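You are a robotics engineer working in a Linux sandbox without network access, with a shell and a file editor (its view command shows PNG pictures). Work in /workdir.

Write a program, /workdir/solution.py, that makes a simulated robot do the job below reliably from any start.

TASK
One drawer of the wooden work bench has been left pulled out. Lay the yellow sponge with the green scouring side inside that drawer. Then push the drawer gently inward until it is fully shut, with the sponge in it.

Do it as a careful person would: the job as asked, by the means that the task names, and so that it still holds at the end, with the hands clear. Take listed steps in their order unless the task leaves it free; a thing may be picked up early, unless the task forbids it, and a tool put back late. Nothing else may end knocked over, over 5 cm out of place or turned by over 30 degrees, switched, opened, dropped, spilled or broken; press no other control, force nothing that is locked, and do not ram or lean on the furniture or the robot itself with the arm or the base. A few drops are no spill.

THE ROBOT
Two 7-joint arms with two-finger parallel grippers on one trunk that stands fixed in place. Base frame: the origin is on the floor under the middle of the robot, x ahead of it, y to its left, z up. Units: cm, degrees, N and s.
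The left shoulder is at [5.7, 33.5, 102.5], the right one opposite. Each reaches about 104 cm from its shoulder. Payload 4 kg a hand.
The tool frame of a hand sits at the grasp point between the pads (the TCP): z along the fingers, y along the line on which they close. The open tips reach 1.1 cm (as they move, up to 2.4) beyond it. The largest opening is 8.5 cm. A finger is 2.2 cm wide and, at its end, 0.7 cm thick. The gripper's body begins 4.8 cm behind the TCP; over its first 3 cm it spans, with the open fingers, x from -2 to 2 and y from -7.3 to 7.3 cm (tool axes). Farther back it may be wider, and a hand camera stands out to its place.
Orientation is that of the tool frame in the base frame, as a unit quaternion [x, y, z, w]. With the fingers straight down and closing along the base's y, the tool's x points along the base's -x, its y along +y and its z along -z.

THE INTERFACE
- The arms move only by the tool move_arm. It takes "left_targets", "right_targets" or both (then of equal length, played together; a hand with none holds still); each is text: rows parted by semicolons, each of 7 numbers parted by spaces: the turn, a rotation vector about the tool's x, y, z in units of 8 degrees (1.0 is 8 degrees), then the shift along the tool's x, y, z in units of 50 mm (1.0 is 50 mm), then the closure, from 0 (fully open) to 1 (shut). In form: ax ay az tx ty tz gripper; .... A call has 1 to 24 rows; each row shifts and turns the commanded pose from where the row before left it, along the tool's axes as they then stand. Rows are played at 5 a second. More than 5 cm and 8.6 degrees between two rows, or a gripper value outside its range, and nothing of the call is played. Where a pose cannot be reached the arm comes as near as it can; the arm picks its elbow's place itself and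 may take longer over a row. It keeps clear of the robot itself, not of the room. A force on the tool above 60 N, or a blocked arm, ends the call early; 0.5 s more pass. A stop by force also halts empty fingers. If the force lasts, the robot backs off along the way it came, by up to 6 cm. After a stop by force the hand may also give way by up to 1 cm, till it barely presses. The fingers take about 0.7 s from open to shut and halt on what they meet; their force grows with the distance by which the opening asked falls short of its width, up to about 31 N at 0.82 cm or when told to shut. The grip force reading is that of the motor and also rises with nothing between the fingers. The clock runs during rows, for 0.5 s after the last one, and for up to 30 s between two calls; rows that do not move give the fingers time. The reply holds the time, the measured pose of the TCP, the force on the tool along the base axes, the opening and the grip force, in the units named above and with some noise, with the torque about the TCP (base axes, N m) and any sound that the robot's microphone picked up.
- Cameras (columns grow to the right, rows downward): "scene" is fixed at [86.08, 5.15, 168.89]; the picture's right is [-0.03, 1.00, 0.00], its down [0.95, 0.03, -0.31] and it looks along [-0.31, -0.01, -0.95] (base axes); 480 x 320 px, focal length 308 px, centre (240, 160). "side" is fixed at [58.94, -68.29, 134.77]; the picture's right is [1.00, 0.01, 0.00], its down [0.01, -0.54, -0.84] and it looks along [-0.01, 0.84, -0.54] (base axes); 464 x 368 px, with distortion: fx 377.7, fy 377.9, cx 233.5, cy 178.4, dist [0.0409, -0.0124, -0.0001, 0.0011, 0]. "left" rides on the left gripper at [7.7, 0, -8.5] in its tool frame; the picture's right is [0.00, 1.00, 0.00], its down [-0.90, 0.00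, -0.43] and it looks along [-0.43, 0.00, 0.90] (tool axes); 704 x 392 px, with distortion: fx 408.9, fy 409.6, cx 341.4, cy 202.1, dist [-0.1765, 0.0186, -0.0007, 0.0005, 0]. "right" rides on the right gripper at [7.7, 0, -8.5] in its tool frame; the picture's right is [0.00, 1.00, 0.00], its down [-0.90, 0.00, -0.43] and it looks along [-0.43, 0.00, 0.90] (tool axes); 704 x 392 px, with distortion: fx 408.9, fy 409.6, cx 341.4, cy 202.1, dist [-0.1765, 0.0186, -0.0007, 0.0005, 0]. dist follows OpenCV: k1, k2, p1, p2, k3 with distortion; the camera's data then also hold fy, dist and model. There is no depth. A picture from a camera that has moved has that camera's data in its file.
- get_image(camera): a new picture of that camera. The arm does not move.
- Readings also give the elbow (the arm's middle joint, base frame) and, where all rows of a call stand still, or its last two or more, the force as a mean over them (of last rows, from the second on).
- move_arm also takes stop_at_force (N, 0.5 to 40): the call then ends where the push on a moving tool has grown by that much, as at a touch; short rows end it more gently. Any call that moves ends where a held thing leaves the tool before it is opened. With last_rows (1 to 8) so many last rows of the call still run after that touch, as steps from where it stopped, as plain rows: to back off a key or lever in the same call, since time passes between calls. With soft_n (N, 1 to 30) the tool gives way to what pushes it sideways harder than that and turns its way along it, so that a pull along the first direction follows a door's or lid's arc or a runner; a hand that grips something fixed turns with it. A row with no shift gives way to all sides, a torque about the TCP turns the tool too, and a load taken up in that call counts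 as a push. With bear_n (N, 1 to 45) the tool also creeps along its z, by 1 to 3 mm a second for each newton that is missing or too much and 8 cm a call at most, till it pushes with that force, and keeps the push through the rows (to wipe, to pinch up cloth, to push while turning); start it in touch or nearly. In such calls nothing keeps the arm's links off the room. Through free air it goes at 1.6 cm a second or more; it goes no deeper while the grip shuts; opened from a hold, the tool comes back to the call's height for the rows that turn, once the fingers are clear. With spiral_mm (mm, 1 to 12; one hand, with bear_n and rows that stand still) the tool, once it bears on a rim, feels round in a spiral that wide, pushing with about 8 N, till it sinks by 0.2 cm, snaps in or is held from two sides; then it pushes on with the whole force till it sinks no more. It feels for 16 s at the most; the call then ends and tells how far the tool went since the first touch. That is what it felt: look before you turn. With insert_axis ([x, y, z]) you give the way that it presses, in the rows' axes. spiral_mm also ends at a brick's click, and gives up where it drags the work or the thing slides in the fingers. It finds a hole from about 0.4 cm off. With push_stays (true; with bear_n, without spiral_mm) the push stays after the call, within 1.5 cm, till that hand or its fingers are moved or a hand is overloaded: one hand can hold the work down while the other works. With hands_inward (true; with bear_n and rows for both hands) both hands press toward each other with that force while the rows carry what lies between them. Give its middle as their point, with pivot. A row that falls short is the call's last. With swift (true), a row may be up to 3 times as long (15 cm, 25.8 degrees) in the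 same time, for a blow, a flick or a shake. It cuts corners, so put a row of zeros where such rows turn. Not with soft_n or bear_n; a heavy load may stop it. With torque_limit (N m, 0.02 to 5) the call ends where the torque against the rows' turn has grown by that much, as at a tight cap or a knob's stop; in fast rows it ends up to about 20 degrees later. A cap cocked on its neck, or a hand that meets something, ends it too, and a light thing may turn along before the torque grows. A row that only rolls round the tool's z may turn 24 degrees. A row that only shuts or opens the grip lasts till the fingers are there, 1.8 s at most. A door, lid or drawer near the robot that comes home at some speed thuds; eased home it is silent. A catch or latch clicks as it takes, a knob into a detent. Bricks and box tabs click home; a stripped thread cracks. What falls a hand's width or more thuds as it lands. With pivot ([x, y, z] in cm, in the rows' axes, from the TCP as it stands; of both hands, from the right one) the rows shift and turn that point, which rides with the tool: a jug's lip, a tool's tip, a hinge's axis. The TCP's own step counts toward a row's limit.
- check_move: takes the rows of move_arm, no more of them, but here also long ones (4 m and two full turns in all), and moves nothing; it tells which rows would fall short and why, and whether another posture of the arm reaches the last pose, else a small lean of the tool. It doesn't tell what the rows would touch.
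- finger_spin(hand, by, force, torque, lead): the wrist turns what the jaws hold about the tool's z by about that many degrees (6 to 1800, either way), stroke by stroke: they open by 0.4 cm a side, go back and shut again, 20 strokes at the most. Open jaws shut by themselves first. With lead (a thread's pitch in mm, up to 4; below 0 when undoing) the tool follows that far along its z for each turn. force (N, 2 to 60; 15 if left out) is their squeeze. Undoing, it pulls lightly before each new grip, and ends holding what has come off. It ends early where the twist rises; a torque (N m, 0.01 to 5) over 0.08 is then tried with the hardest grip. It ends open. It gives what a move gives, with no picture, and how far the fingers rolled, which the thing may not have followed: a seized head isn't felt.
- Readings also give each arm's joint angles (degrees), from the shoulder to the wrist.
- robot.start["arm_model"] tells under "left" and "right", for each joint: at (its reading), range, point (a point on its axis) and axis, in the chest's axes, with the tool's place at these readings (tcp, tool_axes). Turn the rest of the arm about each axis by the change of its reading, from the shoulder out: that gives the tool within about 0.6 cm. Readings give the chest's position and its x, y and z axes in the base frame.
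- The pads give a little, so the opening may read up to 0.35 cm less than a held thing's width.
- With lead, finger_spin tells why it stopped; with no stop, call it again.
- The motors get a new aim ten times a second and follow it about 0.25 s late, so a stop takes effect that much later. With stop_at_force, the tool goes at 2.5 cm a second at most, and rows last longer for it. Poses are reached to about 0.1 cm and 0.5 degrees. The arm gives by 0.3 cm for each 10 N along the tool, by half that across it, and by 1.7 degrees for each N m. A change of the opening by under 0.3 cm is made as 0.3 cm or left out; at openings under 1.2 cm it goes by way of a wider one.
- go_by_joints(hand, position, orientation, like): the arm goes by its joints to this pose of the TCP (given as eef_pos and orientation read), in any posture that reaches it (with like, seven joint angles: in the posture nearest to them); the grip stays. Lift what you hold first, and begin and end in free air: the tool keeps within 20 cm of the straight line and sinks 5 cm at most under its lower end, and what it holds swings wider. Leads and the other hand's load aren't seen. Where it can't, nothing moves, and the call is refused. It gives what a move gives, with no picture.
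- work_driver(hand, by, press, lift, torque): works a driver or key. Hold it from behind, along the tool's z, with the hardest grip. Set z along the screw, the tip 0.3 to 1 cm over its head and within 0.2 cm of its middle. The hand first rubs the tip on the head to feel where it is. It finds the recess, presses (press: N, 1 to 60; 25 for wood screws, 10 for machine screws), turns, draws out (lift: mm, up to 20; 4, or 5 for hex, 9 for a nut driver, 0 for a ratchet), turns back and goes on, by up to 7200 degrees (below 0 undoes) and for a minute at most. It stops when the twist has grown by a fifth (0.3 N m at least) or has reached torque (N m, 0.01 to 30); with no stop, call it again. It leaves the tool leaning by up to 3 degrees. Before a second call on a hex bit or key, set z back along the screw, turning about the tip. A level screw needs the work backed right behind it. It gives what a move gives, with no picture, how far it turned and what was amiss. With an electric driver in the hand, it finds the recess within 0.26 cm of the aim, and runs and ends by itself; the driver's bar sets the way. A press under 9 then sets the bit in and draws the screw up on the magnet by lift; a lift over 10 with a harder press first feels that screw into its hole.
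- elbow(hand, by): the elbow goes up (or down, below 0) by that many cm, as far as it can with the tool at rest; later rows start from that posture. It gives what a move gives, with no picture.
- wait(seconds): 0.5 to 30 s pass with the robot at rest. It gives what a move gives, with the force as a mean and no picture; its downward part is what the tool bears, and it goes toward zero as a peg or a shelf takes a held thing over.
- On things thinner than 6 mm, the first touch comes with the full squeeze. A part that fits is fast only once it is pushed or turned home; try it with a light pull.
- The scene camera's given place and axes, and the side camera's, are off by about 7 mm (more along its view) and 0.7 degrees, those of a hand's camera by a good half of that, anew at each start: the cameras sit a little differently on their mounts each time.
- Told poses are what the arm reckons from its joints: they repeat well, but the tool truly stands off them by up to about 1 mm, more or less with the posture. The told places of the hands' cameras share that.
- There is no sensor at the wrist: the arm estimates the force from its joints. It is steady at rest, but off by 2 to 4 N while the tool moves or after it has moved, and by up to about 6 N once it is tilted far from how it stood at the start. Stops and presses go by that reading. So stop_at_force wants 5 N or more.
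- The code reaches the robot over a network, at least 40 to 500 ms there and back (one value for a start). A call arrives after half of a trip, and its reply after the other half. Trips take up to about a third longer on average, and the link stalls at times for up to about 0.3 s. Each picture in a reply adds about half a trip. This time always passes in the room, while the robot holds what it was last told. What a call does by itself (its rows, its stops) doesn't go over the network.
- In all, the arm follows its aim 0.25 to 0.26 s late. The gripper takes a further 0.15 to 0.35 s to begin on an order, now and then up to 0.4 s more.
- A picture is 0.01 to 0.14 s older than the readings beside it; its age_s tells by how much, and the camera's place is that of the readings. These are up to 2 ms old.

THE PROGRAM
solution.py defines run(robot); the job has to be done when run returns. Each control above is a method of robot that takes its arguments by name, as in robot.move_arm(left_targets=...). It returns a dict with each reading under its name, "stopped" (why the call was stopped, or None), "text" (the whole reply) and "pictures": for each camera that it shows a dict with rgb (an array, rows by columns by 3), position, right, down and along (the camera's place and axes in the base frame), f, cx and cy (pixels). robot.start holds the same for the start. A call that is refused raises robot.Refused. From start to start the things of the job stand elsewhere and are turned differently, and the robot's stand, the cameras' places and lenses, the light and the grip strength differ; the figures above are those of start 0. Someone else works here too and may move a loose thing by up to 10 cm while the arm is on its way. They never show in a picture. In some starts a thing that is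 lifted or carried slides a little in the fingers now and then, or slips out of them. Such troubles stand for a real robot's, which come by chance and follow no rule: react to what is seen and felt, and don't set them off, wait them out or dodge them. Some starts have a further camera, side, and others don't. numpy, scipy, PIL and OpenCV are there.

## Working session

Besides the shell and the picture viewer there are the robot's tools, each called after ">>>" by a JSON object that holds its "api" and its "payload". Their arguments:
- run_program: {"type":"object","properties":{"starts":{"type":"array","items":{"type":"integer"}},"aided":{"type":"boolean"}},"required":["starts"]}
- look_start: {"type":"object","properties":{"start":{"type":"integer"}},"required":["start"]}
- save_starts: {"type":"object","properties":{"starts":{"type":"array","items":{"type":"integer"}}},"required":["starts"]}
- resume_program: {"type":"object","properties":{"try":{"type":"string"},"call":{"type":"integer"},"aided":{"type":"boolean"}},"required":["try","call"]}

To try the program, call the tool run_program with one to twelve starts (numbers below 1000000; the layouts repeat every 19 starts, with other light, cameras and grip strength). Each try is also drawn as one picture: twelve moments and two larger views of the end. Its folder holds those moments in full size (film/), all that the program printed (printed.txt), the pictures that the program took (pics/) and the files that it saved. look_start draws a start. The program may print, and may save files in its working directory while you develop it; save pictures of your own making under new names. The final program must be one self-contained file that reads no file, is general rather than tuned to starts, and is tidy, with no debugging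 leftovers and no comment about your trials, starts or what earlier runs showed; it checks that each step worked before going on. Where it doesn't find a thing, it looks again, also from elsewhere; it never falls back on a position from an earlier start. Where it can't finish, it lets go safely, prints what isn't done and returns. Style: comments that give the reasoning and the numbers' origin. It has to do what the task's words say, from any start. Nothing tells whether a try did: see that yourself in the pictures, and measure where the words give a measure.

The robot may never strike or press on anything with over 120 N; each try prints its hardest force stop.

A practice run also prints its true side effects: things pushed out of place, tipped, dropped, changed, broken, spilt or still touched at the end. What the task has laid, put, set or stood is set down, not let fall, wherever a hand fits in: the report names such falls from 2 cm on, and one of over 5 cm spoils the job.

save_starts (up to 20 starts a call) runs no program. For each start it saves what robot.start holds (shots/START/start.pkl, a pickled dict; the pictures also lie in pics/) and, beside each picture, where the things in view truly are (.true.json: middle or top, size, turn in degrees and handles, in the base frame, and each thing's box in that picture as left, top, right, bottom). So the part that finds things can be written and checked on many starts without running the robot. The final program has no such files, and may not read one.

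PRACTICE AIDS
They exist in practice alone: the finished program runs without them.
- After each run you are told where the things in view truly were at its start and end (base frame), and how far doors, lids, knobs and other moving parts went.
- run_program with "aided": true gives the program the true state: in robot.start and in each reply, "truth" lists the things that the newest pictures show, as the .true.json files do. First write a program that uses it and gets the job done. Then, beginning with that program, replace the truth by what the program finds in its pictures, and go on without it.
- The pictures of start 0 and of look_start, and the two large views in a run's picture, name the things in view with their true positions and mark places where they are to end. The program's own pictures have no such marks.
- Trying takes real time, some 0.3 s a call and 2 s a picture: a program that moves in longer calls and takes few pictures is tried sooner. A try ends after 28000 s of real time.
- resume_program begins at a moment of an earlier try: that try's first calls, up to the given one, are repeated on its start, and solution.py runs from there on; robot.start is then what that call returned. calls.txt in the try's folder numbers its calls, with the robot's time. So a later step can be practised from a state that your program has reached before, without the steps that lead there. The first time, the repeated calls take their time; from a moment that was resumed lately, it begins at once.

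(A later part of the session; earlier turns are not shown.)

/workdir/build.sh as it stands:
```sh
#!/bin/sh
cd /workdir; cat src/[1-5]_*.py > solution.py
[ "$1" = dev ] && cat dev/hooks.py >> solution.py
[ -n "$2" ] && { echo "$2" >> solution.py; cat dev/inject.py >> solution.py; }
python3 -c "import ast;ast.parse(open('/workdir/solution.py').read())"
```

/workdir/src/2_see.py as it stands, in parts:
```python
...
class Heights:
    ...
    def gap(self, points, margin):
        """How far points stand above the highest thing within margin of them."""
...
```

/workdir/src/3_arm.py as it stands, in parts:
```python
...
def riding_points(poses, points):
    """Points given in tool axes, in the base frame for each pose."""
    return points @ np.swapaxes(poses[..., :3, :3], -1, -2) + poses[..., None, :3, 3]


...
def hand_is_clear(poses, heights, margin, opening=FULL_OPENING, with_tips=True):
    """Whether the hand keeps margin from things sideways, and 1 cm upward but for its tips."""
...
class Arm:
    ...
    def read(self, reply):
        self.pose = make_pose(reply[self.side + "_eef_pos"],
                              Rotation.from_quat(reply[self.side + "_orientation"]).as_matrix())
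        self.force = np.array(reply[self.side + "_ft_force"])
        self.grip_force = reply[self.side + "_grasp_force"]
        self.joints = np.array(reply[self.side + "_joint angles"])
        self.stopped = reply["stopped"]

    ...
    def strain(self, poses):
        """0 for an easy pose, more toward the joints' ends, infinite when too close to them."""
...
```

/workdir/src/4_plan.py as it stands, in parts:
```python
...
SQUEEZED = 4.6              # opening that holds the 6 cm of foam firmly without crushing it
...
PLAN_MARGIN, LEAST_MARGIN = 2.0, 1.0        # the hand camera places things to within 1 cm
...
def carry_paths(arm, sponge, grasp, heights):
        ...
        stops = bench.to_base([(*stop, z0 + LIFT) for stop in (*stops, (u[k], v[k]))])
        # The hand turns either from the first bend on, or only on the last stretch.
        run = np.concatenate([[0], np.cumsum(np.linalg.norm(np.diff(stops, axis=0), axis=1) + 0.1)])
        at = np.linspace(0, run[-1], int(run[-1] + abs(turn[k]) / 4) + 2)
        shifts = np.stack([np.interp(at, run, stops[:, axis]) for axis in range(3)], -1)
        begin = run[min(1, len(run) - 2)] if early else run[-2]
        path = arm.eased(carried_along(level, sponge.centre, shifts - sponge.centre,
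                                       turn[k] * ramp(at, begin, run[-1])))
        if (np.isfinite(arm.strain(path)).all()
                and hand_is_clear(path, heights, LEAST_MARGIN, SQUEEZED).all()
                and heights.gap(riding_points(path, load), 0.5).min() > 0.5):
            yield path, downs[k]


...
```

>>> {"api": "run_program", "payload": {"starts": [301,302,303,304,305,306,307,308,309,310], "aided": true}}

```text
start 301: the program ran to its end; ended at 126 s after 66 calls; force stops 0; side effects: none; picture: runs/043_start301/film.png
truly, at the start (base frame, cm): sponge middle [69.8, 13.8, 79.6]; inside of the left bench drawer top [58.0, 11.0, 65.7], turned 0.0 degrees; left bench drawer middle [59.4, 11.0, 67.2], slid to 25.0 (shut 0.0, open 32.0)
truly, at the end (base frame, cm): sponge middle [79.1, 11.3, 67.3]; left bench drawer middle [84.4, 11.0, 67.2], slid to 0.0 (shut 0.0, open 32.0)
truly, parts that move: left bench drawer slides from 0 (shut) to 320 (open) mm: 250 at the start, -0 to 250 on the way, 0 at the end
The drawer stands 25.1 cm out.
  INJECT drop ('drop', 1, -1, 0) [ 2.1  1.9 83.6]
The sponge is not in the fingers.
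The sponge lies in the drawer.
  HEARD at 112s heard: thud
The drawer is shut.

start 302: the program ran to its end; ended at 149 s after 68 calls; force stops 0; side effects: none; picture: runs/043_start302/film.png
truly, at the start (base frame, cm): sponge middle [76.6, 17.4, 79.6]; inside of the left bench drawer top [53.0, 21.0, 65.7], turned 0.0 degrees; left bench drawer middle [54.4, 21.0, 67.2], slid to 25.0 (shut 0.0, open 32.0)
truly, at the end (base frame, cm): sponge middle [73.3, 20.9, 67.3]; left bench drawer middle [79.4, 21.0, 67.2], slid to 0.0 (shut 0.0, open 32.0)
truly, parts that move: left bench drawer slides from 0 (shut) to 320 (open) mm: 250 at the start, -0 to 250 on the way, 0 at the end
The drawer stands 25.1 cm out.
  INJECT late move [-1.4 -3.   0. ]
The fingers are not around the sponge.
The sponge lies in the drawer.
  HEARD at 136s heard: thud
The drawer is shut.

start 303: the program ran to its end; ended at 114 s after 50 calls; force stops 0; side effects: sponge was dropped, not set down; picture: runs/043_start303/film.png
truly, at the start (base frame, cm): sponge middle [77.7, 27.9, 79.6]; inside of the left bench drawer top [58.0, 16.0, 65.7], turned 0.0 degrees; left bench drawer middle [59.4, 16.0, 67.2], slid to 25.0 (shut 0.0, open 32.0)
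truly, at the end (base frame, cm): sponge middle [73.7, 21.0, 67.3]; left bench drawer middle [84.4, 16.0, 67.2], slid to -0.0 (shut 0.0, open 32.0)
truly, parts that move: left bench drawer slides from 0 (shut) to 320 (open) mm: 250 at the start, -0 to 250 on the way, -0 at the end
The drawer stands 24.8 cm out.
  INJECT drop ('drop', 1, 0.8, 1) [-5.2  3.1 83.7]
  HEARD at 52s heard: thud
The sponge is not in the fingers.
The sponge slipped into the drawer and could not be laid anew.
The drawer is shut.

start 304: the program ran to its end; ended at 202 s after 93 calls; force stops 0; side effects: none; picture: runs/043_start304/film.png
truly, at the start (base frame, cm): sponge middle [89.8, -5.6, 79.6]; inside of the left bench drawer top [63.0, 1.0, 65.7], turned 0.0 degrees; left bench drawer middle [64.4, 1.0, 67.2], slid to 25.0 (shut 0.0, open 32.0)
truly, at the end (base frame, cm): sponge middle [84.4, 4.3, 67.3]; left bench drawer middle [89.4, 1.0, 67.2], slid to 0.0 (shut 0.0, open 32.0)
truly, parts that move: left bench drawer slides from 0 (shut) to 320 (open) mm: 250 at the start, -0 to 250 on the way, 0 at the end; kitchen scale tare button slides from 0 (shut) to 2 (open) mm: -0 at the start, -0 to -0 on the way, -0 at the end
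The drawer stands 25.6 cm out.
Sliding the sponge by 12 cm.
  INJECT drop ('drop', 1, 0.1, 0.5) [  6.3 -10.1  84.2]
The sponge is not in the fingers.
The sponge lies in the drawer.
  HEARD at 190s heard: thud
The drawer is shut.

start 305: the program ran to its end; ended at 183 s after 75 calls; force stops 0; side effects: none; picture: runs/043_start305/film.png
truly, at the start (base frame, cm): sponge middle [80.0, 19.0, 79.6]; inside of the left bench drawer top [53.0, 21.0, 65.7], turned 0.0 degrees; left bench drawer middle [54.4, 21.0, 67.2], slid to 25.0 (shut 0.0, open 32.0); valve cap middle [92.7, 26.4, 97.0], turned -104.0 degrees; gas can with the hills middle [92.7, 26.4, 87.5], turned -104.0 degrees
truly, at the end (base frame, cm): sponge middle [77.2, 21.6, 67.3]; left bench drawer middle [79.4, 21.0, 67.2], slid to -0.0 (shut 0.0, open 32.0)
truly, parts that move: left bench drawer slides from 0 (shut) to 320 (open) mm: 250 at the start, -0 to 250 on the way, -0 at the end
The drawer stands 25.3 cm out.
  INJECT drop ('drop', 0, 0.7, 1) [19.4 -2.  82.5]
The sponge is not in the fingers.
The sponge lies in the drawer.
  HEARD at 168s heard: thud
The drawer is shut.

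start 306: the program ran to its end; ended at 116 s after 53 calls; force stops 0; side effects: none; picture: runs/043_start306/film.png
truly, at the start (base frame, cm): sponge middle [75.7, 6.6, 79.6]; inside of the left bench drawer top [58.0, 11.0, 65.7], turned 0.0 degrees; left bench drawer middle [59.4, 11.0, 67.2], slid to 25.0 (shut 0.0, open 32.0)
truly, at the end (base frame, cm): sponge middle [77.2, 12.5, 67.3]; left bench drawer middle [84.4, 11.0, 67.2], slid to -0.0 (shut 0.0, open 32.0)
truly, parts that move: left bench drawer slides from 0 (shut) to 320 (open) mm: 250 at the start, -0 to 250 on the way, -0 at the end
The drawer stands 25.2 cm out.
  INJECT late move [-1.7  3.   0. ]
The fingers are not around the sponge.
The sponge lies in the drawer.
  HEARD at 103s heard: thud
The drawer is shut.

start 307: the program ran to its end; ended at 137 s after 61 calls; force stops 0; side effects: none; picture: runs/043_start307/film.png
truly, at the start (base frame, cm): sponge middle [73.6, 9.8, 79.6]; inside of the left bench drawer top [58.0, 16.0, 65.7], turned 0.0 degrees; left bench drawer middle [59.4, 16.0, 67.2], slid to 25.0 (shut 0.0, open 32.0)
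truly, at the end (base frame, cm): sponge middle [79.0, 15.3, 67.3]; left bench drawer middle [84.4, 16.0, 67.2], slid to -0.0 (shut 0.0, open 32.0)
truly, parts that move: left bench drawer slides from 0 (shut) to 320 (open) mm: 250 at the start, -0 to 250 on the way, -0 at the end
The drawer stands 25.1 cm out.
  INJECT drop ('drop', 0, 0.7, 1) [ 9.9 -5.6 82.3]
The sponge is not in the fingers.
The sponge lies in the drawer.
  HEARD at 124s heard: thud
The drawer is shut.

start 308: the program ran to its end; ended at 267 s after 122 calls; force stops 0; side effects: sponge was dropped, not set down; picture: runs/043_start308/film.png
truly, at the start (base frame, cm): sponge middle [87.2, 24.0, 79.6]; inside of the left bench drawer top [58.0, 16.0, 65.7], turned 0.0 degrees; left bench drawer middle [59.4, 16.0, 67.2], slid to 25.0 (shut 0.0, open 32.0)
truly, at the end (base frame, cm): sponge middle [74.9, 18.5, 67.3]; left bench drawer middle [84.4, 16.0, 67.2], slid to -0.0 (shut 0.0, open 32.0)
truly, parts that move: left bench drawer slides from 0 (shut) to 320 (open) mm: 250 at the start, -0 to 250 on the way, -0 at the end
The drawer stands 24.9 cm out.
  INJECT drop ('drop', 1, 0.8, 1) [-2.2  1.1 83.9]
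The sponge is not in the fingers.
The sponge slipped into the drawer and could not be laid anew.
The drawer is shut.

start 309: the program ran to its end; ended at 221 s after 85 calls; force stops 0; side effects: none; picture: runs/043_start309/film.png
truly, at the start (base frame, cm): sponge middle [84.8, 11.7, 79.6]; inside of the left bench drawer top [58.0, 21.0, 65.7], turned 0.0 degrees; left bench drawer middle [59.4, 21.0, 67.2], slid to 25.0 (shut 0.0, open 32.0)
truly, at the end (base frame, cm): sponge middle [80.9, 22.1, 67.3]; left bench drawer middle [84.4, 21.0, 67.2], slid to -0.0 (shut 0.0, open 32.0)
truly, parts that move: left bench drawer slides from 0 (shut) to 320 (open) mm: 250 at the start, -0 to 250 on the way, -0 at the end; kitchen scale tare button slides from 0 (shut) to 2 (open) mm: -0 at the start, -0 to -0 on the way, -0 at the end
The drawer stands 25.6 cm out.
  INJECT drop ('drop', 0, 0.7, 1) [ 19.3 -10.3  82.9]
The sponge is not in the fingers.
The sponge lies in the drawer.
The drawer is shut.

start 310: the program ran to its end; ended at 109 s after 53 calls; force stops 0; side effects: none; picture: runs/043_start310/film.png
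truly, at the start (base frame, cm): sponge middle [73.0, 15.8, 79.6]; inside of the left bench drawer top [58.0, 21.0, 65.7], turned 0.0 degrees; left bench drawer middle [59.4, 21.0, 67.2], slid to 25.0 (shut 0.0, open 32.0)
truly, at the end (base frame, cm): sponge middle [78.8, 21.9, 67.3]; left bench drawer middle [84.4, 21.0, 67.2], slid to 0.0 (shut 0.0, open 32.0)
truly, parts that move: left bench drawer slides from 0 (shut) to 320 (open) mm: 250 at the start, -0 to 250 on the way, 0 at the end
The drawer stands 24.9 cm out.
  INJECT late move [-2.5  1.1  0. ]
The fingers are not around the sponge.
The sponge lies in the drawer.
The drawer is shut.
```

```bash
cd /workdir && for d in runs/043_start303 runs/043_start308; do echo == $d; sed -n '/INJECT/,/slipped/p' $d/log.txt | sed 's/ q \[[^]]*\]//' | cut -c1-220; grep bench $d/log.txt | tail -1; ls $d/pics | tr '\n' ' '; done
```

```text
== runs/043_start303
  INJECT drop ('drop', 1, 0.8, 1) [-5.2  3.1 83.7]
  HEARD at 52s heard: thud
  [52s #22] l [59.12, 18.91, 83.69] F [1.2, 0.0, -1.4] w 8.48 0.1  heard: thud
  [53s #23] l [55.9, 16.85, 83.73] F [0.9, 1.0, -1.3] w 8.48 0.1 
  [55s #24] l [55.89, 16.82, 83.69] F [1.1, 0.9, -1.1] w 4.6 0.1 
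  [56s #25] l [54.25, 15.87, 83.7] F [0.7, -1.2, -1.4] w 4.6 0.1 
The sponge is not in the fingers.
  [58s #26] l [54.25, 15.77, 83.72] F [0.6, -0.9, -1.6] w 8.48 0.0 
  [60s #27] l [54.23, 15.78, 87.74] F [0.0, -0.1, -3.0] w 8.48 0.1 
  [62s #29] l [46.01, 15.72, 103.11] F [0.3, 1.0, -1.9] w 8.48 0.0 
  [62s #30] sponges left [(0.91, [49.4, 20.4, 67.3], 156, 'yellow up'), (0.91, [49.4, 20.4, 67.3], 157, 'yellow up')] 1.7s [48.7, 21.0, 67.3]
  [67s #32] l [35.92, 20.33, 102.93] F [0.3, 1.1, 0.6] w 8.48 0.0 
  [67s #33] sponges left [(0.84, [49.4, 20.4, 67.3], 153, 'yellow up'), (0.84, [49.4, 20.5, 67.3], 153, 'yellow up')] 1.6s [48.7, 21.0, 67.3]
The sponge slipped into the drawer and could not be laid anew.
  [25s #7] bench 1 [ 41.5  15.7   0.3 -22.8] 0.56
000_left.json 000_left.png 000_right.json 000_right.png 000_scene.json 000_scene.png 000_side.json 000_side.png 010_left.json 010_left.png 011_scene.json 011_scene.png 012_side.json 012_side.png 016_left.json 016_left.png 020_left.json 020_left.png 023_left.json 023_left.png 039_left.json 039_left.png 043_left.json 043_left.png 067_left.json 067_left.png == runs/043_start308
  INJECT drop ('drop', 1, 0.8, 1) [-2.2  1.1 83.9]
  [63s #27] l [61.81, 16.86, 83.89] F [2.5, -1.5, 1.8] w 8.52 0.1 
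  [65s #28] l [57.94, 16.34, 83.84] F [0.6, -0.8, 1.7] w 8.52 0.0 
  [67s #29] l [57.95, 16.29, 83.85] F [0.6, -1.2, 1.9] w 4.65 0.1 
  [68s #30] l [55.15, 15.88, 83.87] F [1.6, 0.6, 2.8] w 4.65 0.2 
The sponge is not in the fingers.
  [70s #31] l [55.16, 15.89, 83.84] F [1.7, 0.7, 2.6] w 8.52 0.0 
  [72s #32] l [55.1, 15.87, 87.91] F [1.4, -1.3, 1.2] w 8.52 0.1 
  [77s #34] l [48.53, 15.98, 99.89] F [0.8, 0.2, 0.0] w 8.52 0.1 
  [79s #35] l [46.82, 15.99, 102.94] F [2.0, 0.3, 1.0] w 8.52 0.0 
  [79s #36] sponges left [(0.92, [49.9, 18.1, 67.3], 165, 'yellow up'), (0.91, [49.9, 18.1, 67.3], 165, 'yellow up')] 1.7s [49.9, 18.5, 67.3]
  [84s #38] l [36.43, 18.27, 102.99] F [0.3, -0.8, 2.0] w 8.52 0.0 
  [84s #39] sponges left [(0.9, [50.0, 18.0, 67.3], 164, 'yellow up'), (0.9, [50.0, 18.0, 67.3], 164, 'yellow up')] 1.8s [49.9, 18.5, 67.3]
  [90s #41] l [51.41, 17.76, 75.28] F [0.1, 0.7, 1.2] w 8.52 0.1 
  [90s #41] grasp left [50.2 18.  68.4] [ -16.    0. -170.] [ 53.  51. 146.]
  [90s #42] again (array([49.3, 18.2, 67.3]), 167) [49.9, 18.5, 67.3]
  [94s #44] l [35.67, 18.64, 102.97] F [-0.5, 1.3, 0.8] w 8.52 0.1 
  [94s #45] sponges left [(0.89, [50.1, 18.0, 67.3], 164, 'yellow up'), (0.89, [50.0, 18.0, 67.3], 164, 'yellow up')] 1.7s [49.9, 18.5, 67.3]
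  [94s #45] sponges left [(0.89, [50.1, 18.0, 67.3], 164, 'yellow up'), (0.89, [50.0, 18.0, 67.3], 164, 'yellow up')] 1.7s [49.9, 18.5, 67.3]
  [102s #47] l [52.75, 17.22, 75.31] F [-2.8, 0.3, 1.5] w 8.52 0.1 
  [102s #47] grasp left [51.7 17.5 68.4] [ -16.    0. -170.] [ 54.  53. 149.]
  [102s #48] again (array([49.3, 18.3, 67.3]), 167) [49.9, 18.5, 67.3]
  [106s #50] l [35.95, 18.37, 103.02] F [2.0, -0.3, 2.9] w 8.52 0.0 
  [106s #51] sponges left [(0.9, [50.0, 18.0, 67.3], 164, 'yellow up'), (0.9, [50.0, 18.0, 67.3], 164, 'yellow up')] 1.7s [49.9, 18.5, 67.3]
  [106s #51] sponges left [(0.9, [50.0, 18.0, 67.3], 164, 'yellow up'), (0.9, [50.0, 18.0, 67.3], 164, 'yellow up')] 1.8s [49.9, 18.5, 67.3]
  [114s #53] l [51.45, 17.48, 75.23] F [0.0, -1.2, 4.2] w 8.52 0.0 
  [114s #53] grasp left [51.4 17.6 68.3] [-16.   0. 180.] [ 49.  39. 134.]
  [114s #54] again (array([49.3, 18.3, 67.3]), 167) [49.9, 18.5, 67.3]
  [118s #56] l [35.83, 18.4, 103.03] F [-0.3, 0.0, 2.2] w 8.52 0.1 
  [118s #57] sponges left [(0.9, [50.0, 18.0, 67.3], 164, 'yellow up'), (0.9, [50.0, 17.9, 67.3], 164, 'yellow up')] 1.8s [49.9, 18.5, 67.3]
  [118s #57] sponges left [(0.9, [50.0, 18.0, 67.3], 164, 'yellow up'), (0.9, [50.0, 17.9, 67.3], 164, 'yellow up')] 1.8s [49.9, 18.5, 67.3]
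  [127s #59] l [50.06, 18.57, 75.41] F [-0.8, 2.3, 1.5] w 8.52 0.1 
  [127s #59] grasp left [50.1 18.1 68.6] [-16.  -5. 180.] [ 47.  35. 139.]
  [127s #60] again (array([49.2, 18.4, 67.3]), 167) [49.9, 18.5, 67.3]
  [131s #62] l [35.8, 18.51, 103.04] F [2.7, -0.7, 0.2] w 8.52 0.0 
  [131s #63] sponges left [(0.9, [50.0, 17.9, 67.3], 164, 'yellow up'), (0.9, [50.1, 18.0, 67.3], 164, 'yellow up')] 1.7s [49.9, 18.5, 67.3]
  [131s #63] sponges left [(0.9, [50.0, 17.9, 67.3], 164, 'yellow up'), (0.9, [50.1, 18.0, 67.3], 164, 'yellow up')] 1.7s [49.9, 18.5, 67.3]
  [139s #65] l [51.2, 16.92, 75.46] F [-1.2, 0.0, 2.0] w 8.52 0.0 
  [139s #65] grasp left [50.2 17.8 68.7] [ -16.    5. -170.] [ 53.  54. 140.]
  [139s #66] again (array([49.2, 18.3, 67.3]), 167) [49.9, 18.5, 67.3]
  [143s #68] l [35.85, 18.55, 103.09] F [1.0, 0.1, 2.6] w 8.52 0.1 
  [143s #69] sponges left [(0.89, [50.0, 18.0, 67.3], 164, 'yellow up'), (0.89, [50.0, 18.0, 67.3], 164, 'yellow up')] 1.7s [49.9, 18.5, 67.3]
  [143s #69] sponges left [(0.89, [50.0, 18.0, 67.3], 164, 'yellow up'), (0.89, [50.0, 18.0, 67.3], 164, 'yellow up')] 1.7s [49.9, 18.5, 67.3]
  [151s #71] l [52.52, 16.66, 75.44] F [-0.1, -0.1, 1.7] w 8.52 0.1 
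  [151s #71] grasp left [51.6 17.5 68.7] [ -16.    5. -170.] [ 54.  56. 142.]
  [151s #72] again (array([49.3, 18.3, 67.3]), 167) [49.9, 18.5, 67.3]
  [156s #74] l [35.86, 18.35, 103.11] F [2.2, -1.0, 1.0] w 8.52 0.0 
  [156s #75] sponges left [(0.89, [50.1, 18.0, 67.3], 164, 'yellow up'), (0.89, [50.0, 18.0, 67.3], 164, 'yellow up')] 1.7s [49.9, 18.5, 67.3]
  [156s #75] sponges left [(0.89, [50.1, 18.0, 67.3], 164, 'yellow up'), (0.89, [50.0, 18.0, 67.3], 164, 'yellow up')] 1.7s [49.9, 18.5, 67.3]
  [164s #77] l [50.14, 17.93, 75.23] F [-0.5, -0.2, 3.7] w 8.52 0.0 
  [164s #77] grasp left [51.4 17.6 68.4] [-16.   0. 170.] [ 43.  30. 108.]
  [164s #78] again (array([49.3, 18.3, 67.3]), 167) [49.9, 18.5, 67.3]
  [168s #80] l [35.75, 18.46, 103.05] F [-1.0, 0.6, 0.2] w 8.52 0.2 
  [168s #81] sponges left [(0.89, [50.0, 18.0, 67.3], 164, 'yellow up'), (0.89, [50.1, 18.0, 67.3], 164, 'yellow up')] 1.6s [49.9, 18.5, 67.3]
  [168s #81] sponges left [(0.89, [50.0, 18.0, 67.3], 164, 'yellow up'), (0.89, [50.1, 18.0, 67.3], 164, 'yellow up')] 1.6s [49.9, 18.5, 67.3]
  [176s #83] l [51.25, 16.94, 75.36] F [2.3, -0.1, 3.0] w 8.52 0.0 
  [176s #83] grasp left [51.5 17.5 68.6] [-16.   5. 180.] [ 49.  43. 128.]
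  [176s #84] again (array([49.3, 18.2, 67.3]), 167) [49.9, 18.5, 67.3]
  [180s #86] l [35.82, 18.57, 102.98] F [1.1, -0.8, 2.2] w 8.52 0.0 
  [180s #87] sponges left [(0.9, [49.9, 18.0, 67.3], 164, 'yellow up'), (0.9, [50.1, 18.0, 67.3], 164, 'yellow up')] 1.6s [49.9, 18.5, 67.3]
  [180s #87] sponges left [(0.9, [49.9, 18.0, 67.3], 164, 'yellow up'), (0.9, [50.1, 18.0, 67.3], 164, 'yellow up')] 1.6s [49.9, 18.5, 67.3]
  [188s #89] l [51.44, 18.27, 75.65] F [1.8, 1.5, 2.8] w 8.52 0.1 
  [188s #89] grasp left [50.1 18.  68.7] [ -16.   -5. -170.] [ 52.  49. 154.]
  [188s #90] again (array([49.3, 18.3, 67.3]), 167) [49.9, 18.5, 67.3]
  [192s #92] l [35.79, 18.51, 102.96] F [-0.6, -0.5, 0.6] w 8.52 0.1 
  [192s #93] sponges left [(0.89, [50.0, 17.9, 67.3], 164, 'yellow up'), (0.89, [50.0, 17.9, 67.3], 164, 'yellow up')] 1.6s [49.9, 18.5, 67.3]
  [192s #93] sponges left [(0.89, [50.0, 17.9, 67.3], 164, 'yellow up'), (0.89, [50.0, 17.9, 67.3], 164, 'yellow up')] 1.6s [49.9, 18.5, 67.3]
  [200s #95] l [52.7, 17.34, 75.15] F [0.3, -0.8, 2.4] w 8.52 0.0 
  [200s #95] grasp left [50.3 17.8 68.5] [ -16.    0. -160.] [ 58.  66. 155.]
  [200s #96] again (array([49.3, 18.3, 67.3]), 167) [49.9, 18.5, 67.3]
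  [204s #98] l [35.69, 18.38, 102.94] F [1.4, -1.1, 1.5] w 8.52 0.0 
  [204s #99] sponges left [(0.89, [50.0, 18.0, 67.3], 164, 'yellow up'), (0.89, [50.1, 18.0, 67.3], 165, 'yellow up')] 1.6s [49.9, 18.5, 67.3]
  [204s #99] sponges left [(0.89, [50.0, 18.0, 67.3], 164, 'yellow up'), (0.89, [50.1, 18.0, 67.3], 165, 'yellow up')] 1.6s [49.9, 18.5, 67.3]
  [212s #101] l [49.97, 17.36, 75.54] F [0.6, 0.5, 3.0] w 8.52 0.1 
  [212s #101] grasp left [51.3 17.5 68.7] [-16.   5. 170.] [ 43.  36. 104.]
  [212s #102] again (array([49.3, 18.3, 67.3]), 166) [49.9, 18.5, 67.3]
  [217s #104] l [35.76, 18.29, 103.02] F [-1.0, 0.4, 1.9] w 8.52 0.0 
  [217s #105] sponges left [(0.9, [50.1, 18.0, 67.3], 164, 'yellow up'), (0.9, [50.1, 18.0, 67.3], 164, 'yellow up')] 1.6s [49.9, 18.5, 67.3]
  [217s #105] sponges left [(0.9, [50.1, 18.0, 67.3], 164, 'yellow up'), (0.9, [50.1, 18.0, 67.3], 164, 'yellow up')] 1.6s [49.9, 18.5, 67.3]
The sponge slipped into the drawer and could not be laid anew.
  [11s #5] bench 1 [ 41.1  16.   -0.7 -22.9] 0.52
000_left.json 000_left.png 000_right.json 000_right.png 000_scene.json 000_scene.png 000_side.json 000_side.png 007_left.json 007_left.png 008_scene.json 008_scene.png 009_side.json 009_side.png 013_left.json 013_left.png 017_left.json 017_left.png 023_left.json 023_left.png 027_left.json 027_left.png 031_left.json 031_left.png 047_left.json 047_left.png 051_left.json 051_left.png 055_left.json 055_left.png 058_left.json 058_left.png 062_left.json 062_left.png 066_left.json 066_left.png 070_left.json 070_left.png 073_left.json 073_left.png 077_left.json 077_left.png 081_left.json 081_left.png 085_left.json 085_left.png 088_left.json 088_left.png 092_left.json 092_left.png 095_left.json 095_left.png 099_left.json 099_left.png 103_left.json 103_left.png 107_left.json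 107_left.png 110_left.json 110_left.png 114_left.json 114_left.png 117_left.json 117_left.png 121_left.json 121_left.png 124_left.json 124_left.png 128_left.json 128_left.png 131_left.json 131_left.png 152_left.json 152_left.png 
```

```bash
cd /workdir && cat dev/t_plan.py dev/lp.py
```

```text
import sys; sys.path.insert(0,'/workdir/dev')
from lp import *
import pickle,collections,time
class R:
    def __init__(s,k): s.start=pickle.load(open(f'/workdir/shots/{k%19}/start.pkl','rb'))
def can_grasp(arms,sp,H):
    for arm in arms:
        P,c=grasp_options(arm,sp,H)
        for k in ranked(c,12):
            if next(carry_paths(arm,sp,P[k],H),None): return True
    return False
def plan(arms,sp,H,depth=0):
    if sp.flat and can_grasp(arms,sp,H): return 'g'
    if depth==3: return 'X'
    for arm in arms:
        for sh,t in slide_goals(arm,sp,H):
            if next(slide_paths(arm,sp,sh,t,H),None):
                return 's'+(plan(arms,sp.moved(sh,t),H,depth+1) if sp.flat else '')
    return 'X'
mode=sys.argv[1]; N=int(sys.argv[2]); rng=np.random.default_rng(0)
for d in sys.argv[3:]:
    k=int(d.split('start')[1]); r=R(k); arms=[Arm(r,'left'),Arm(r,'right')]
    maps=sorted(glob.glob(d+'/map_*.pkl')); nums,z,sps=pickle.load(open(maps[min(1,len(maps)-2)] if mode=='top' else maps[-1],'rb'))
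    b=Bench(*nums); H=Heights(b,[]); H.z=z; out=[]; bad=[]; t0=time.time()
    while len(out)<N:
        if mode=='top':
            c,yaw,_,_=sps[0]; c=c+10*np.sqrt(rng.uniform())*direction(rng.uniform(0,360)); sp=Sponge(c[0],c[1],yaw+rng.uniform(-30,30),TOP_Z,'green up')
            if b.to_local(c)[0]<5: continue
        else:
            c=b.to_base([rng.uniform(-20,2),rng.uniform(-16,16),0]); sp=Sponge(c[0],c[1],rng.uniform(0,360),DRAWER_FLOOR_Z,'green up' if mode=='in' else 'on its edge')
        pts=sp.centre+edge_points(-sp.extent/2+[.3,.3,0],sp.extent/2-[.3,.3,0])@turn_z(sp.yaw).T
        if mode=='top' and H.gap(pts,0).min()<-0.5: continue
        if mode!='top':
            l=b.to_local(pts)
            if l[:,0].min()<b.front+3.2 or np.abs(l[:,1]).max()>19.5: continue
        out.append(plan(arms,sp,H))
        if 'X' in out[-1]: bad.append((*b.to_local(sp.centre)[:2].round().astype(int).tolist(),round(sp.yaw-b.yaw)%180,out[-1]) if mode!='top' else (*sp.centre[:2].round().astype(int).tolist(),round(sp.yaw)%180,out[-1]))
    print(k%19,dict(collections.Counter(out)),bad,f'{time.time()-t0:.0f}s',flush=True)
"load pictures of a run with the current code"
import json,cv2,numpy as np,sys,glob,re,os
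src=''.join(open(f).read() for f in sorted(glob.glob('/workdir/src/[1-5]_*.py')))
exec(src)
def pic(path):
    j=json.load(open(path[:-4]+'.json')); j['rgb']=cv2.imread(path)[...,::-1]
    return View(os.path.basename(path)[4:-4],j)
def bench_of(d):
    f=d+'/log.txt' if os.path.exists(d+'/log.txt') else d+'/printed.txt'
    m=re.findall(r'bench 1 \[([^\]]*)\]',open(f).read())[-1]
    return Bench(*map(float,m.split()))
```

```bash
cd /workdir && (python3 dev/t_plan.py in 40 runs/043_start301 runs/043_start303 > /tmp/before.txt 2>&1; cat /tmp/before.txt) && python3 - <<'E'
def sub(f,a,b):
    s=open(f).read(); assert s.count(a)==1,(f,a,s.count(a)); open(f,'w').write(s.replace(a,b))
sub('src/4_plan.py','''        if (np.isfinite(arm.strain(path)).all()
                and hand_is_clear(path, heights, LEAST_MARGIN, SQUEEZED).all()
                and heights.gap(riding_points(path, load), 0.5).min() > 0.5):
''','''        # One that fell into the drawer may start against a wall, and only moves away from it.
        if ((sponge.in_drawer or heights.gap(riding_points(path, load), 0.5).min() > 0.5)
                and np.isfinite(arm.strain(path)).all()
                and hand_is_clear(path, heights, LEAST_MARGIN, SQUEEZED).all()):
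''')
E
python3 dev/t_plan.py in 40 runs/043_start301 runs/043_start303
```

```text
16 {'g': 18, 'X': 19, 'sg': 3} [(1, 10, 1, 'X'), (-1, -15, 83, 'X'), (2, 6, 54, 'X'), (-5, -4, 49, 'X'), (-4, 1, 112, 'X'), (0, -9, 44, 'X'), (-15, 12, 21, 'X'), (-2, -9, 19, 'X'), (1, -1, 93, 'X'), (1, -12, 82, 'X'), (0, 15, 5, 'X'), (-1, 15, 165, 'X'), (-2, -1, 84, 'X'), (-2, 14, 96, 'X'), (-3, 0, 154, 'X'), (0, -9, 45, 'X'), (-2, 2, 104, 'X'), (1, -4, 19, 'X'), (-2, -3, 119, 'X')] 2s
18 {'sg': 4, 'X': 27, 'g': 8, 'sX': 1} [(1, -12, 131, 'X'), (-1, 0, 124, 'X'), (2, -6, 65, 'X'), (-1, 10, 60, 'X'), (1, 14, 89, 'X'), (-1, -8, 51, 'X'), (-5, 7, 60, 'X'), (-8, -13, 173, 'X'), (2, 3, 115, 'X'), (-4, -13, 142, 'X'), (-1, -1, 148, 'X'), (-3, 13, 46, 'X'), (-6, 0, 59, 'X'), (-5, -6, 76, 'sX'), (-10, 0, 104, 'X'), (-2, 0, 176, 'X'), (-6, 13, 23, 'X'), (-2, -4, 117, 'X'), (2, 9, 174, 'X'), (-4, 9, 107, 'X'), (-4, 11, 50, 'X'), (-5, 10, 173, 'X'), (-1, -2, 172, 'X'), (1, 0, 91, 'X'), (0, -1, 131, 'X'), (1, 6, 116, 'X'), (0, 3, 14, 'X'), (-4, 2, 117, 'X')] 3s
16 {'g': 18, 'X': 19, 'sg': 3} [(1, 10, 1, 'X'), (-1, -15, 83, 'X'), (2, 6, 54, 'X'), (-5, -4, 49, 'X'), (-4, 1, 112, 'X'), (0, -9, 44, 'X'), (-15, 12, 21, 'X'), (-2, -9, 19, 'X'), (1, -1, 93, 'X'), (1, -12, 82, 'X'), (0, 15, 5, 'X'), (-1, 15, 165, 'X'), (-2, -1, 84, 'X'), (-2, 14, 96, 'X'), (-3, 0, 154, 'X'), (0, -9, 45, 'X'), (-2, 2, 104, 'X'), (1, -4, 19, 'X'), (-2, -3, 119, 'X')] 2s
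18 {'sg': 4, 'X': 25, 'g': 10, 'sX': 1} [(1, -12, 131, 'X'), (-1, 0, 124, 'X'), (2, -6, 65, 'X'), (-1, 10, 60, 'X'), (1, 14, 89, 'X'), (-1, -8, 51, 'X'), (-5, 7, 60, 'X'), (-8, -13, 173, 'X'), (2, 3, 115, 'X'), (-4, -13, 142, 'X'), (-1, -1, 148, 'X'), (-3, 13, 46, 'X'), (-6, 0, 59, 'X'), (-5, -6, 76, 'sX'), (-10, 0, 104, 'X'), (-6, 13, 23, 'X'), (-2, -4, 117, 'X'), (2, 9, 174, 'X'), (-4, 9, 107, 'X'), (-4, 11, 50, 'X'), (-1, -2, 172, 'X'), (1, 0, 91, 'X'), (0, -1, 131, 'X'), (1, 6, 116, 'X'), (0, 3, 14, 'X'), (-4, 2, 117, 'X')] 2s
```

```bash
cd /workdir && ./build.sh dev "SEED=1; MODES=[('drop',0,0.7,1),('drop',1,0.1,0.5),('drop',1,-1,0),('drop',1,0.8,1),('drop',2,0.1,0.6),('wrong',),('late',)]"
```

```text
(no output)
```

>>> {"api": "run_program", "payload": {"starts": [303,308,311,312,313,314,315,316], "aided": true}}

```text
start 303: the program ran to its end; ended at 264 s after 121 calls; force stops 0; side effects: none; picture: runs/044_start303/film.png
truly, at the start (base frame, cm): sponge middle [77.7, 27.9, 79.6]; inside of the left bench drawer top [58.0, 16.0, 65.7], turned 0.0 degrees; left bench drawer middle [59.4, 16.0, 67.2], slid to 25.0 (shut 0.0, open 32.0)
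truly, at the end (base frame, cm): sponge middle [77.4, 16.2, 67.3]; left bench drawer middle [84.4, 16.0, 67.2], slid to -0.0 (shut 0.0, open 32.0)
truly, parts that move: left bench drawer slides from 0 (shut) to 320 (open) mm: 250 at the start, -0 to 250 on the way, -0 at the end
The drawer stands 24.8 cm out.
  INJECT drop ('drop', 1, 0.8, 1) [-5.2  3.1 83.8]
  HEARD at 50s heard: thud
The sponge is not in the fingers.
Sliding the sponge by 6 cm.
The sponge is no longer where it was.
The sponge is no longer where it was.
The sponge is no longer where it was.
The sponge is no longer where it was.
The sponge lies in the drawer.
The drawer is shut.

start 308: the program ran to its end; ended at 164 s after 72 calls; force stops 0; side effects: none; picture: runs/044_start308/film.png
truly, at the start (base frame, cm): sponge middle [87.2, 24.0, 79.6]; inside of the left bench drawer top [58.0, 16.0, 65.7], turned 0.0 degrees; left bench drawer middle [59.4, 16.0, 67.2], slid to 25.0 (shut 0.0, open 32.0)
truly, at the end (base frame, cm): sponge middle [77.4, 16.6, 67.3]; left bench drawer middle [84.4, 16.0, 67.2], slid to 0.0 (shut 0.0, open 32.0)
truly, parts that move: left bench drawer slides from 0 (shut) to 320 (open) mm: 250 at the start, -0 to 250 on the way, 0 at the end
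The drawer stands 24.9 cm out.
  INJECT drop ('drop', 1, 0.8, 1) [-2.2  1.2 83.8]
  HEARD at 60s heard: thud
The sponge is not in the fingers.
The sponge lies in the drawer.
  HEARD at 149s heard: thud
The drawer is shut.

start 311: the program ran to its end; ended at 197 s after 86 calls; force stops 0; side effects: none; picture: runs/044_start311/film.png
truly, at the start (base frame, cm): sponge middle [65.4, -54.4, 79.6]; inside of the left bench drawer top [48.8, -26.2, 65.7], turned -45.0 degrees; left bench drawer middle [49.8, -27.1, 67.2], slid to 25.0 (shut 0.0, open 32.0); gas can with the fir tree middle [62.9, -68.2, 87.5], turned -137.0 degrees; valve cap middle [72.9, -59.6, 97.0], turned -140.0 degrees; gas can with the chequered stripes middle [72.9, -59.6, 87.5], turned -140.0 degrees; valve cap middle [73.6, -77.3, 97.0], turned -102.0 degrees; kitchen scale tare button middle [33.2, -93.3, 79.9], slid to -0.0 (shut 0.0, open 0.2)
truly, at the end (base frame, cm): sponge middle [64.6, -40.6, 67.3]; left bench drawer middle [67.4, -44.8, 67.2], slid to 0.0 (shut 0.0, open 32.0)
truly, parts that move: left bench drawer slides from 0 (shut) to 320 (open) mm: 250 at the start, -0 to 250 on the way, 0 at the end; kitchen scale tare button slides from 0 (shut) to 2 (open) mm: -0 at the start, -0 to -0 on the way, -0 at the end
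The drawer stands 25.1 cm out.
Sliding the sponge by 8 cm.
  INJECT drop ('drop', 1, 0.1, 0.5) [13.7 -8.3 83.6]
The sponge is not in the fingers.
The sponge lies in the drawer.
  HEARD at 183s heard: thud
The drawer is shut.

start 312: the program ran to its end; ended at 152 s after 71 calls; force stops 0; side effects: none; picture: runs/044_start312/film.png
truly, at the start (base frame, cm): sponge middle [81.5, -28.5, 79.6]; inside of the left bench drawer top [63.0, 11.0, 65.7], turned 0.0 degrees; left bench drawer middle [64.4, 11.0, 67.2], slid to 25.0 (shut 0.0, open 32.0)
truly, at the end (base frame, cm): sponge middle [81.8, 12.1, 67.3]; left bench drawer middle [89.4, 11.0, 67.2], slid to 0.0 (shut 0.0, open 32.0)
truly, parts that move: left bench drawer slides from 0 (shut) to 320 (open) mm: 250 at the start, -0 to 250 on the way, 0 at the end; kitchen scale tare button slides from 0 (shut) to 2 (open) mm: -0 at the start, -0 to -0 on the way, -0 at the end; right bench drawer slides from 0 (shut) to 320 (open) mm: 0 at the start, 0 to 0 on the way, 0 at the end
The drawer stands 25.5 cm out.
  INJECT drop ('drop', 2, 0.1, 0.6) [-9.1 -0.1 84.1]
  HEARD at 52s heard: thud
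The sponge is not in the fingers.
The sponge lies in the drawer.
  HEARD at 137s heard: thud
The drawer is shut.

start 313: the program ran to its end; ended at 193 s after 93 calls; force stops 0; side effects: none; picture: runs/044_start313/film.png
truly, at the start (base frame, cm): sponge middle [84.2, 8.9, 79.6]; inside of the left bench drawer top [63.0, 21.0, 65.7], turned 0.0 degrees; left bench drawer middle [64.4, 21.0, 67.2], slid to 25.0 (shut 0.0, open 32.0)
truly, at the end (base frame, cm): sponge middle [84.3, 22.2, 67.3]; left bench drawer middle [89.4, 21.0, 67.2], slid to 0.0 (shut 0.0, open 32.0)
truly, parts that move: left bench drawer slides from 0 (shut) to 320 (open) mm: 250 at the start, -0 to 250 on the way, 0 at the end
The drawer stands 24.9 cm out.
Sliding the sponge by 8 cm.
  INJECT drop ('drop', 2, 0.1, 0.6) [-8.7 -0.1 79.4]
  HEARD at 111s heard: thud
The sponge is not in the fingers.
The sponge lies in the drawer.
The drawer is shut.

start 314: the program ran to its end; ended at 108 s after 52 calls; force stops 0; side effects: none; picture: runs/044_start314/film.png
truly, at the start (base frame, cm): sponge middle [69.4, -15.3, 79.6]; inside of the left bench drawer top [53.0, 11.0, 65.7], turned 0.0 degrees; left bench drawer middle [54.4, 11.0, 67.2], slid to 25.0 (shut 0.0, open 32.0); valve cap middle [93.7, -6.1, 97.0], turned -95.0 degrees; gas can with the fir tree middle [92.7, -19.2, 87.5], turned -92.0 degrees
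truly, at the end (base frame, cm): sponge middle [76.7, 13.4, 67.3]; left bench drawer middle [79.4, 11.0, 67.2], slid to 0.0 (shut 0.0, open 32.0)
truly, parts that move: left bench drawer slides from 0 (shut) to 320 (open) mm: 250 at the start, -0 to 250 on the way, 0 at the end; kitchen scale tare button slides from 0 (shut) to 2 (open) mm: -0 at the start, -0 to -0 on the way, -0 at the end; right bench drawer slides from 0 (shut) to 320 (open) mm: 0 at the start, 0 to 0 on the way, 0 at the end
The drawer stands 25.5 cm out.
  INJECT late move [-2.1 -2.4  0. ]
The sponge lies in the drawer.
  HEARD at 93s heard: thud
The drawer is shut.

start 315: the program ran to its end; ended at 137 s after 64 calls; force stops 0; side effects: none; picture: runs/044_start315/film.png
truly, at the start (base frame, cm): sponge middle [71.9, -7.0, 79.6]; inside of the left bench drawer top [58.0, 11.0, 65.7], turned 0.0 degrees; left bench drawer middle [59.4, 11.0, 67.2], slid to 25.0 (shut 0.0, open 32.0)
truly, at the end (base frame, cm): sponge middle [78.5, 11.3, 67.3]; left bench drawer middle [84.4, 11.0, 67.2], slid to 0.0 (shut 0.0, open 32.0)
truly, parts that move: left bench drawer slides from 0 (shut) to 320 (open) mm: 250 at the start, -0 to 250 on the way, 0 at the end; kitchen scale tare button slides from 0 (shut) to 2 (open) mm: -0 at the start, -0 to -0 on the way, -0 at the end
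The drawer stands 25.2 cm out.
  INJECT drop ('drop', 1, 0.1, 0.5) [  3.9 -11.3  83.7]
The sponge is not in the fingers.
The sponge lies in the drawer.
  HEARD at 121s heard: thud stops so far: 1
The drawer is shut.

start 316: the program ran to its end; ended at 95 s after 49 calls; force stops 0; side effects: none; picture: runs/044_start316/film.png
truly, at the start (base frame, cm): sponge middle [68.1, -14.4, 79.6]; inside of the left bench drawer top [58.0, 16.0, 65.7], turned 0.0 degrees; left bench drawer middle [59.4, 16.0, 67.2], slid to 25.0 (shut 0.0, open 32.0)
truly, at the end (base frame, cm): sponge middle [79.3, 13.1, 67.3]; left bench drawer middle [84.4, 16.0, 67.2], slid to -0.0 (shut 0.0, open 32.0)
truly, parts that move: left bench drawer slides from 0 (shut) to 320 (open) mm: 250 at the start, -0 to 250 on the way, -0 at the end; right bench drawer slides from 0 (shut) to 320 (open) mm: 0 at the start, 0 to 0 on the way, 0 at the end
The drawer stands 25.0 cm out.
  INJECT wrong place [-5.5 -0.2  0. ]
The sponge is no longer where it was.
The sponge lies in the drawer.
  HEARD at 82s heard: thud
The drawer is shut.
```

```bash
cd /workdir && sed -n '/INJECT/,/lies in/p' runs/044_start303/log.txt | grep -vE '\] [lr] \[' | cut -c1-200; echo; grep -n -B6 -A3 "stops so far" runs/044_start315/log.txt | head -40 | sed 's/ q \[[^]]*\]//' | cut -c1-260
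```

```text
  INJECT drop ('drop', 1, 0.8, 1) [-5.2  3.1 83.8]
  HEARD at 50s heard: thud
The sponge is not in the fingers.
  [60s #30] sponges left [(0.91, [49.2, 20.2, 67.3], 172, 'yellow up'), (0.91, [49.2, 20.1, 67.3], 172, 'yellow up')] 1.6s [48.5, 20.7, 67.3]
  [64s #33] sponges left [(0.82, [48.3, 20.1, 70.2], 0, 'on its end'), (0.82, [48.3, 20.1, 70.2], 1, 'on its end')] 1.6s [48.5, 20.7, 67.3]
  [70s #36] again (array([47.8, 20.4, 70.2]), 2) [48.5, 20.7, 67.3]
Sliding the sponge by 6 cm.
  [86s #44] sponges left [(0.79, [48.5, 20.0, 70.2], 180, 'on its end'), (0.79, [48.4, 19.9, 70.2], 171, 'on its end')] 1.2s [48.5, 20.7, 67.3]
  [86s #44] sponges left [(0.79, [48.5, 20.0, 70.2], 180, 'on its end'), (0.79, [48.4, 19.9, 70.2], 171, 'on its end')] 1.2s [48.5, 20.7, 67.3]
The sponge is no longer where it was.
  [98s #48] again None [48.5, 20.7, 67.3]
  [106s #52] sponges left [(0.8, [48.1, 20.1, 70.2], 180, 'on its end'), (0.8, [48.1, 20.1, 70.2], 180, 'on its end')] 1.6s [48.5, 20.7, 67.3]
  [106s #52] sponges left [(0.8, [48.1, 20.1, 70.2], 180, 'on its end'), (0.8, [48.1, 20.1, 70.2], 180, 'on its end')] 1.6s [48.5, 20.7, 67.3]
The sponge is no longer where it was.
  [119s #56] again None [48.5, 20.7, 67.3]
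  [128s #60] sponges left [(0.82, [48.2, 20.1, 70.2], 1, 'on its end'), (0.81, [48.2, 20.0, 70.2], 177, 'on its end')] 1.5s [48.5, 20.7, 67.3]
  [128s #60] sponges left [(0.82, [48.2, 20.1, 70.2], 1, 'on its end'), (0.81, [48.2, 20.0, 70.2], 177, 'on its end')] 1.5s [48.5, 20.7, 67.3]
The sponge is no longer where it was.
  [139s #64] again None [48.5, 20.7, 67.3]
  [148s #68] sponges left [(0.82, [48.2, 20.1, 70.2], 0, 'on its end'), (0.82, [48.2, 20.1, 70.2], 0, 'on its end')] 1.6s [48.5, 20.7, 67.3]
  [148s #68] sponges left [(0.82, [48.2, 20.1, 70.2], 0, 'on its end'), (0.82, [48.2, 20.1, 70.2], 0, 'on its end')] 1.6s [48.5, 20.7, 67.3]
The sponge is no longer where it was.
  [162s #74] again None [48.5, 20.7, 67.3]
  [166s #77] sponges right [(0.71, [51.3, 20.4, 67.3], 170, 'yellow up'), (0.71, [51.0, 20.4, 67.3], 169, 'yellow up')] 1.3s [48.5, 20.7, 67.3]
  [166s #77] sponges right [(0.71, [51.3, 20.4, 67.3], 170, 'yellow up'), (0.71, [51.0, 20.4, 67.3], 169, 'yellow up')] 1.2s [48.5, 20.7, 67.3]
  [166s #79] sponges scene [(0.89, [49.5, 19.6, 67.3], 167, 'yellow up'), (0.89, [49.5, 19.6, 67.3], 167, 'yellow up')] 1.1s [48.5, 20.7, 67.3]
  [166s #79] sponges side [(0.86, [48.3, 20.6, 67.3], 175, 'yellow up'), (0.86, [48.5, 20.6, 67.3], 175, 'yellow up')] 0.6s [48.5, 20.7, 67.3]
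  [173s #82] sponges right [(0.7, [50.9, 20.4, 67.3], 172, 'yellow up'), (0.7, [51.4, 20.3, 67.3], 171, 'yellow up')] 1.0s [48.5, 20.7, 67.3]
  [173s #82] sponges right [(0.7, [50.9, 20.4, 67.3], 172, 'yellow up'), (0.7, [51.4, 20.3, 67.3], 171, 'yellow up')] 1.0s [48.5, 20.7, 67.3]
  [180s #85] sponges right [(0.41, [119.6, 62.5, 82.5], 48, 'on its end'), (0.4, [98.3, -1.7, 82.5], 1, 'on its end')] 0.9s [48.5, 20.7, 67.3]
  [180s #85] sponges scene [(0.89, [49.5, 19.6, 67.3], 167, 'yellow up'), (0.89, [49.5, 19.6, 67.3], 167, 'yellow up')] 1.0s [48.5, 20.7, 67.3]
  [180s #85] sponges side [(0.86, [48.3, 20.6, 67.3], 175, 'yellow up'), (0.86, [48.5, 20.6, 67.3], 175, 'yellow up')] 0.6s [48.5, 20.7, 67.3]
  [187s #88] sponges right [(0.78, [49.8, 20.9, 67.3], 170, 'yellow up'), (0.78, [49.8, 20.8, 67.3], 170, 'yellow up')] 1.4s [48.5, 20.7, 67.3]
  [187s #88] sponges right [(0.78, [49.8, 20.9, 67.3], 170, 'yellow up'), (0.78, [49.8, 20.8, 67.3], 170, 'yellow up')] 1.4s [48.5, 20.7, 67.3]
  [195s #90] grasp right [51.1 20.6 68.4] [-10.   0. 170.] [68. 63. 96.]
  [195s #91] again (array([50.4, 20.2, 67.3]), 173) [48.5, 20.7, 67.3]
  [217s #104] sponges right [(0.93, [53.1, 15.9, 67.3], 170, 'yellow up'), (0.93, [53.1, 15.9, 67.3], 170, 'yellow up')] 0.6s [52.4, 16.2, 67.3]
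  [217s #104] sponges right [(0.93, [53.1, 15.9, 67.3], 170, 'yellow up'), (0.93, [53.1, 15.9, 67.3], 170, 'yellow up')] 0.6s [52.4, 16.2, 67.3]
The sponge lies in the drawer.

59-  [109s #54] r [46.73, 11.73, 68.78] F [-14.1, 0.2, -4.7] w 0.0 17.8 
60-  [109s #54] bear [-11.5, 2.5, 40.0] -> -12.06
61-  [113s #55] r [54.22, 11.73, 68.78] F [-14.7, 3.5, -8.1] w 0.0 18.0 
62-  [113s #55] bear [-4.1, 2.5, 40.0] -> -4.56
63-  [115s #56] r [57.78, 11.64, 68.84] F [-14.6, 7.0, -4.1] w 0.0 17.7 
64-  [115s #56] bear [-0.5, 2.5, 40.0] -> -0.97
65:  HEARD at 121s heard: thud stops so far: 1
66:  [121s #57] r [61.15, 11.54, 68.88] F [-1.4, 0.9, 1.3] w 0.0 22.3 stopped in row 24 (right hand): the arm was blocked (hand on something outside); the comma heard: thud stops so far: 1
67-  [121s #57] bear [6.0, 0.8, 23.6] -> 2.42
68:  [126s #58] r [62.03, 12.16, 67.26] F [-0.8, -0.9, 0.6] w 0.0 22.2 stopped in row 22 (right hand): the force on the tool changed by as much as was asked; the stops so far: 1
69-  [126s #58] bear [6.0, 0.8, 26.6] -> 2.4
70:  [130s #59] r [54.02, 12.09, 67.33] F [1.1, -0.2, 1.4] w 0.0 23.1  stops so far: 1
71:  [131s #60] r [54.02, 12.11, 79.2] F [1.6, -0.3, 0.2] w 0.0 23.0  stops so far: 1
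72:  [134s #61] r [54.05, 12.16, 79.21] F [1.3, 0.1, 0.4] w 8.5 0.0  stops so far: 1
73:  [136s #63] r [42.16, 11.63, 103.05] F [0.2, -0.2, 0.2] w 8.5 0.0  stops so far: 1
74-  [136s #64] handle 1.7000000000000086
75-The drawer is shut.
```

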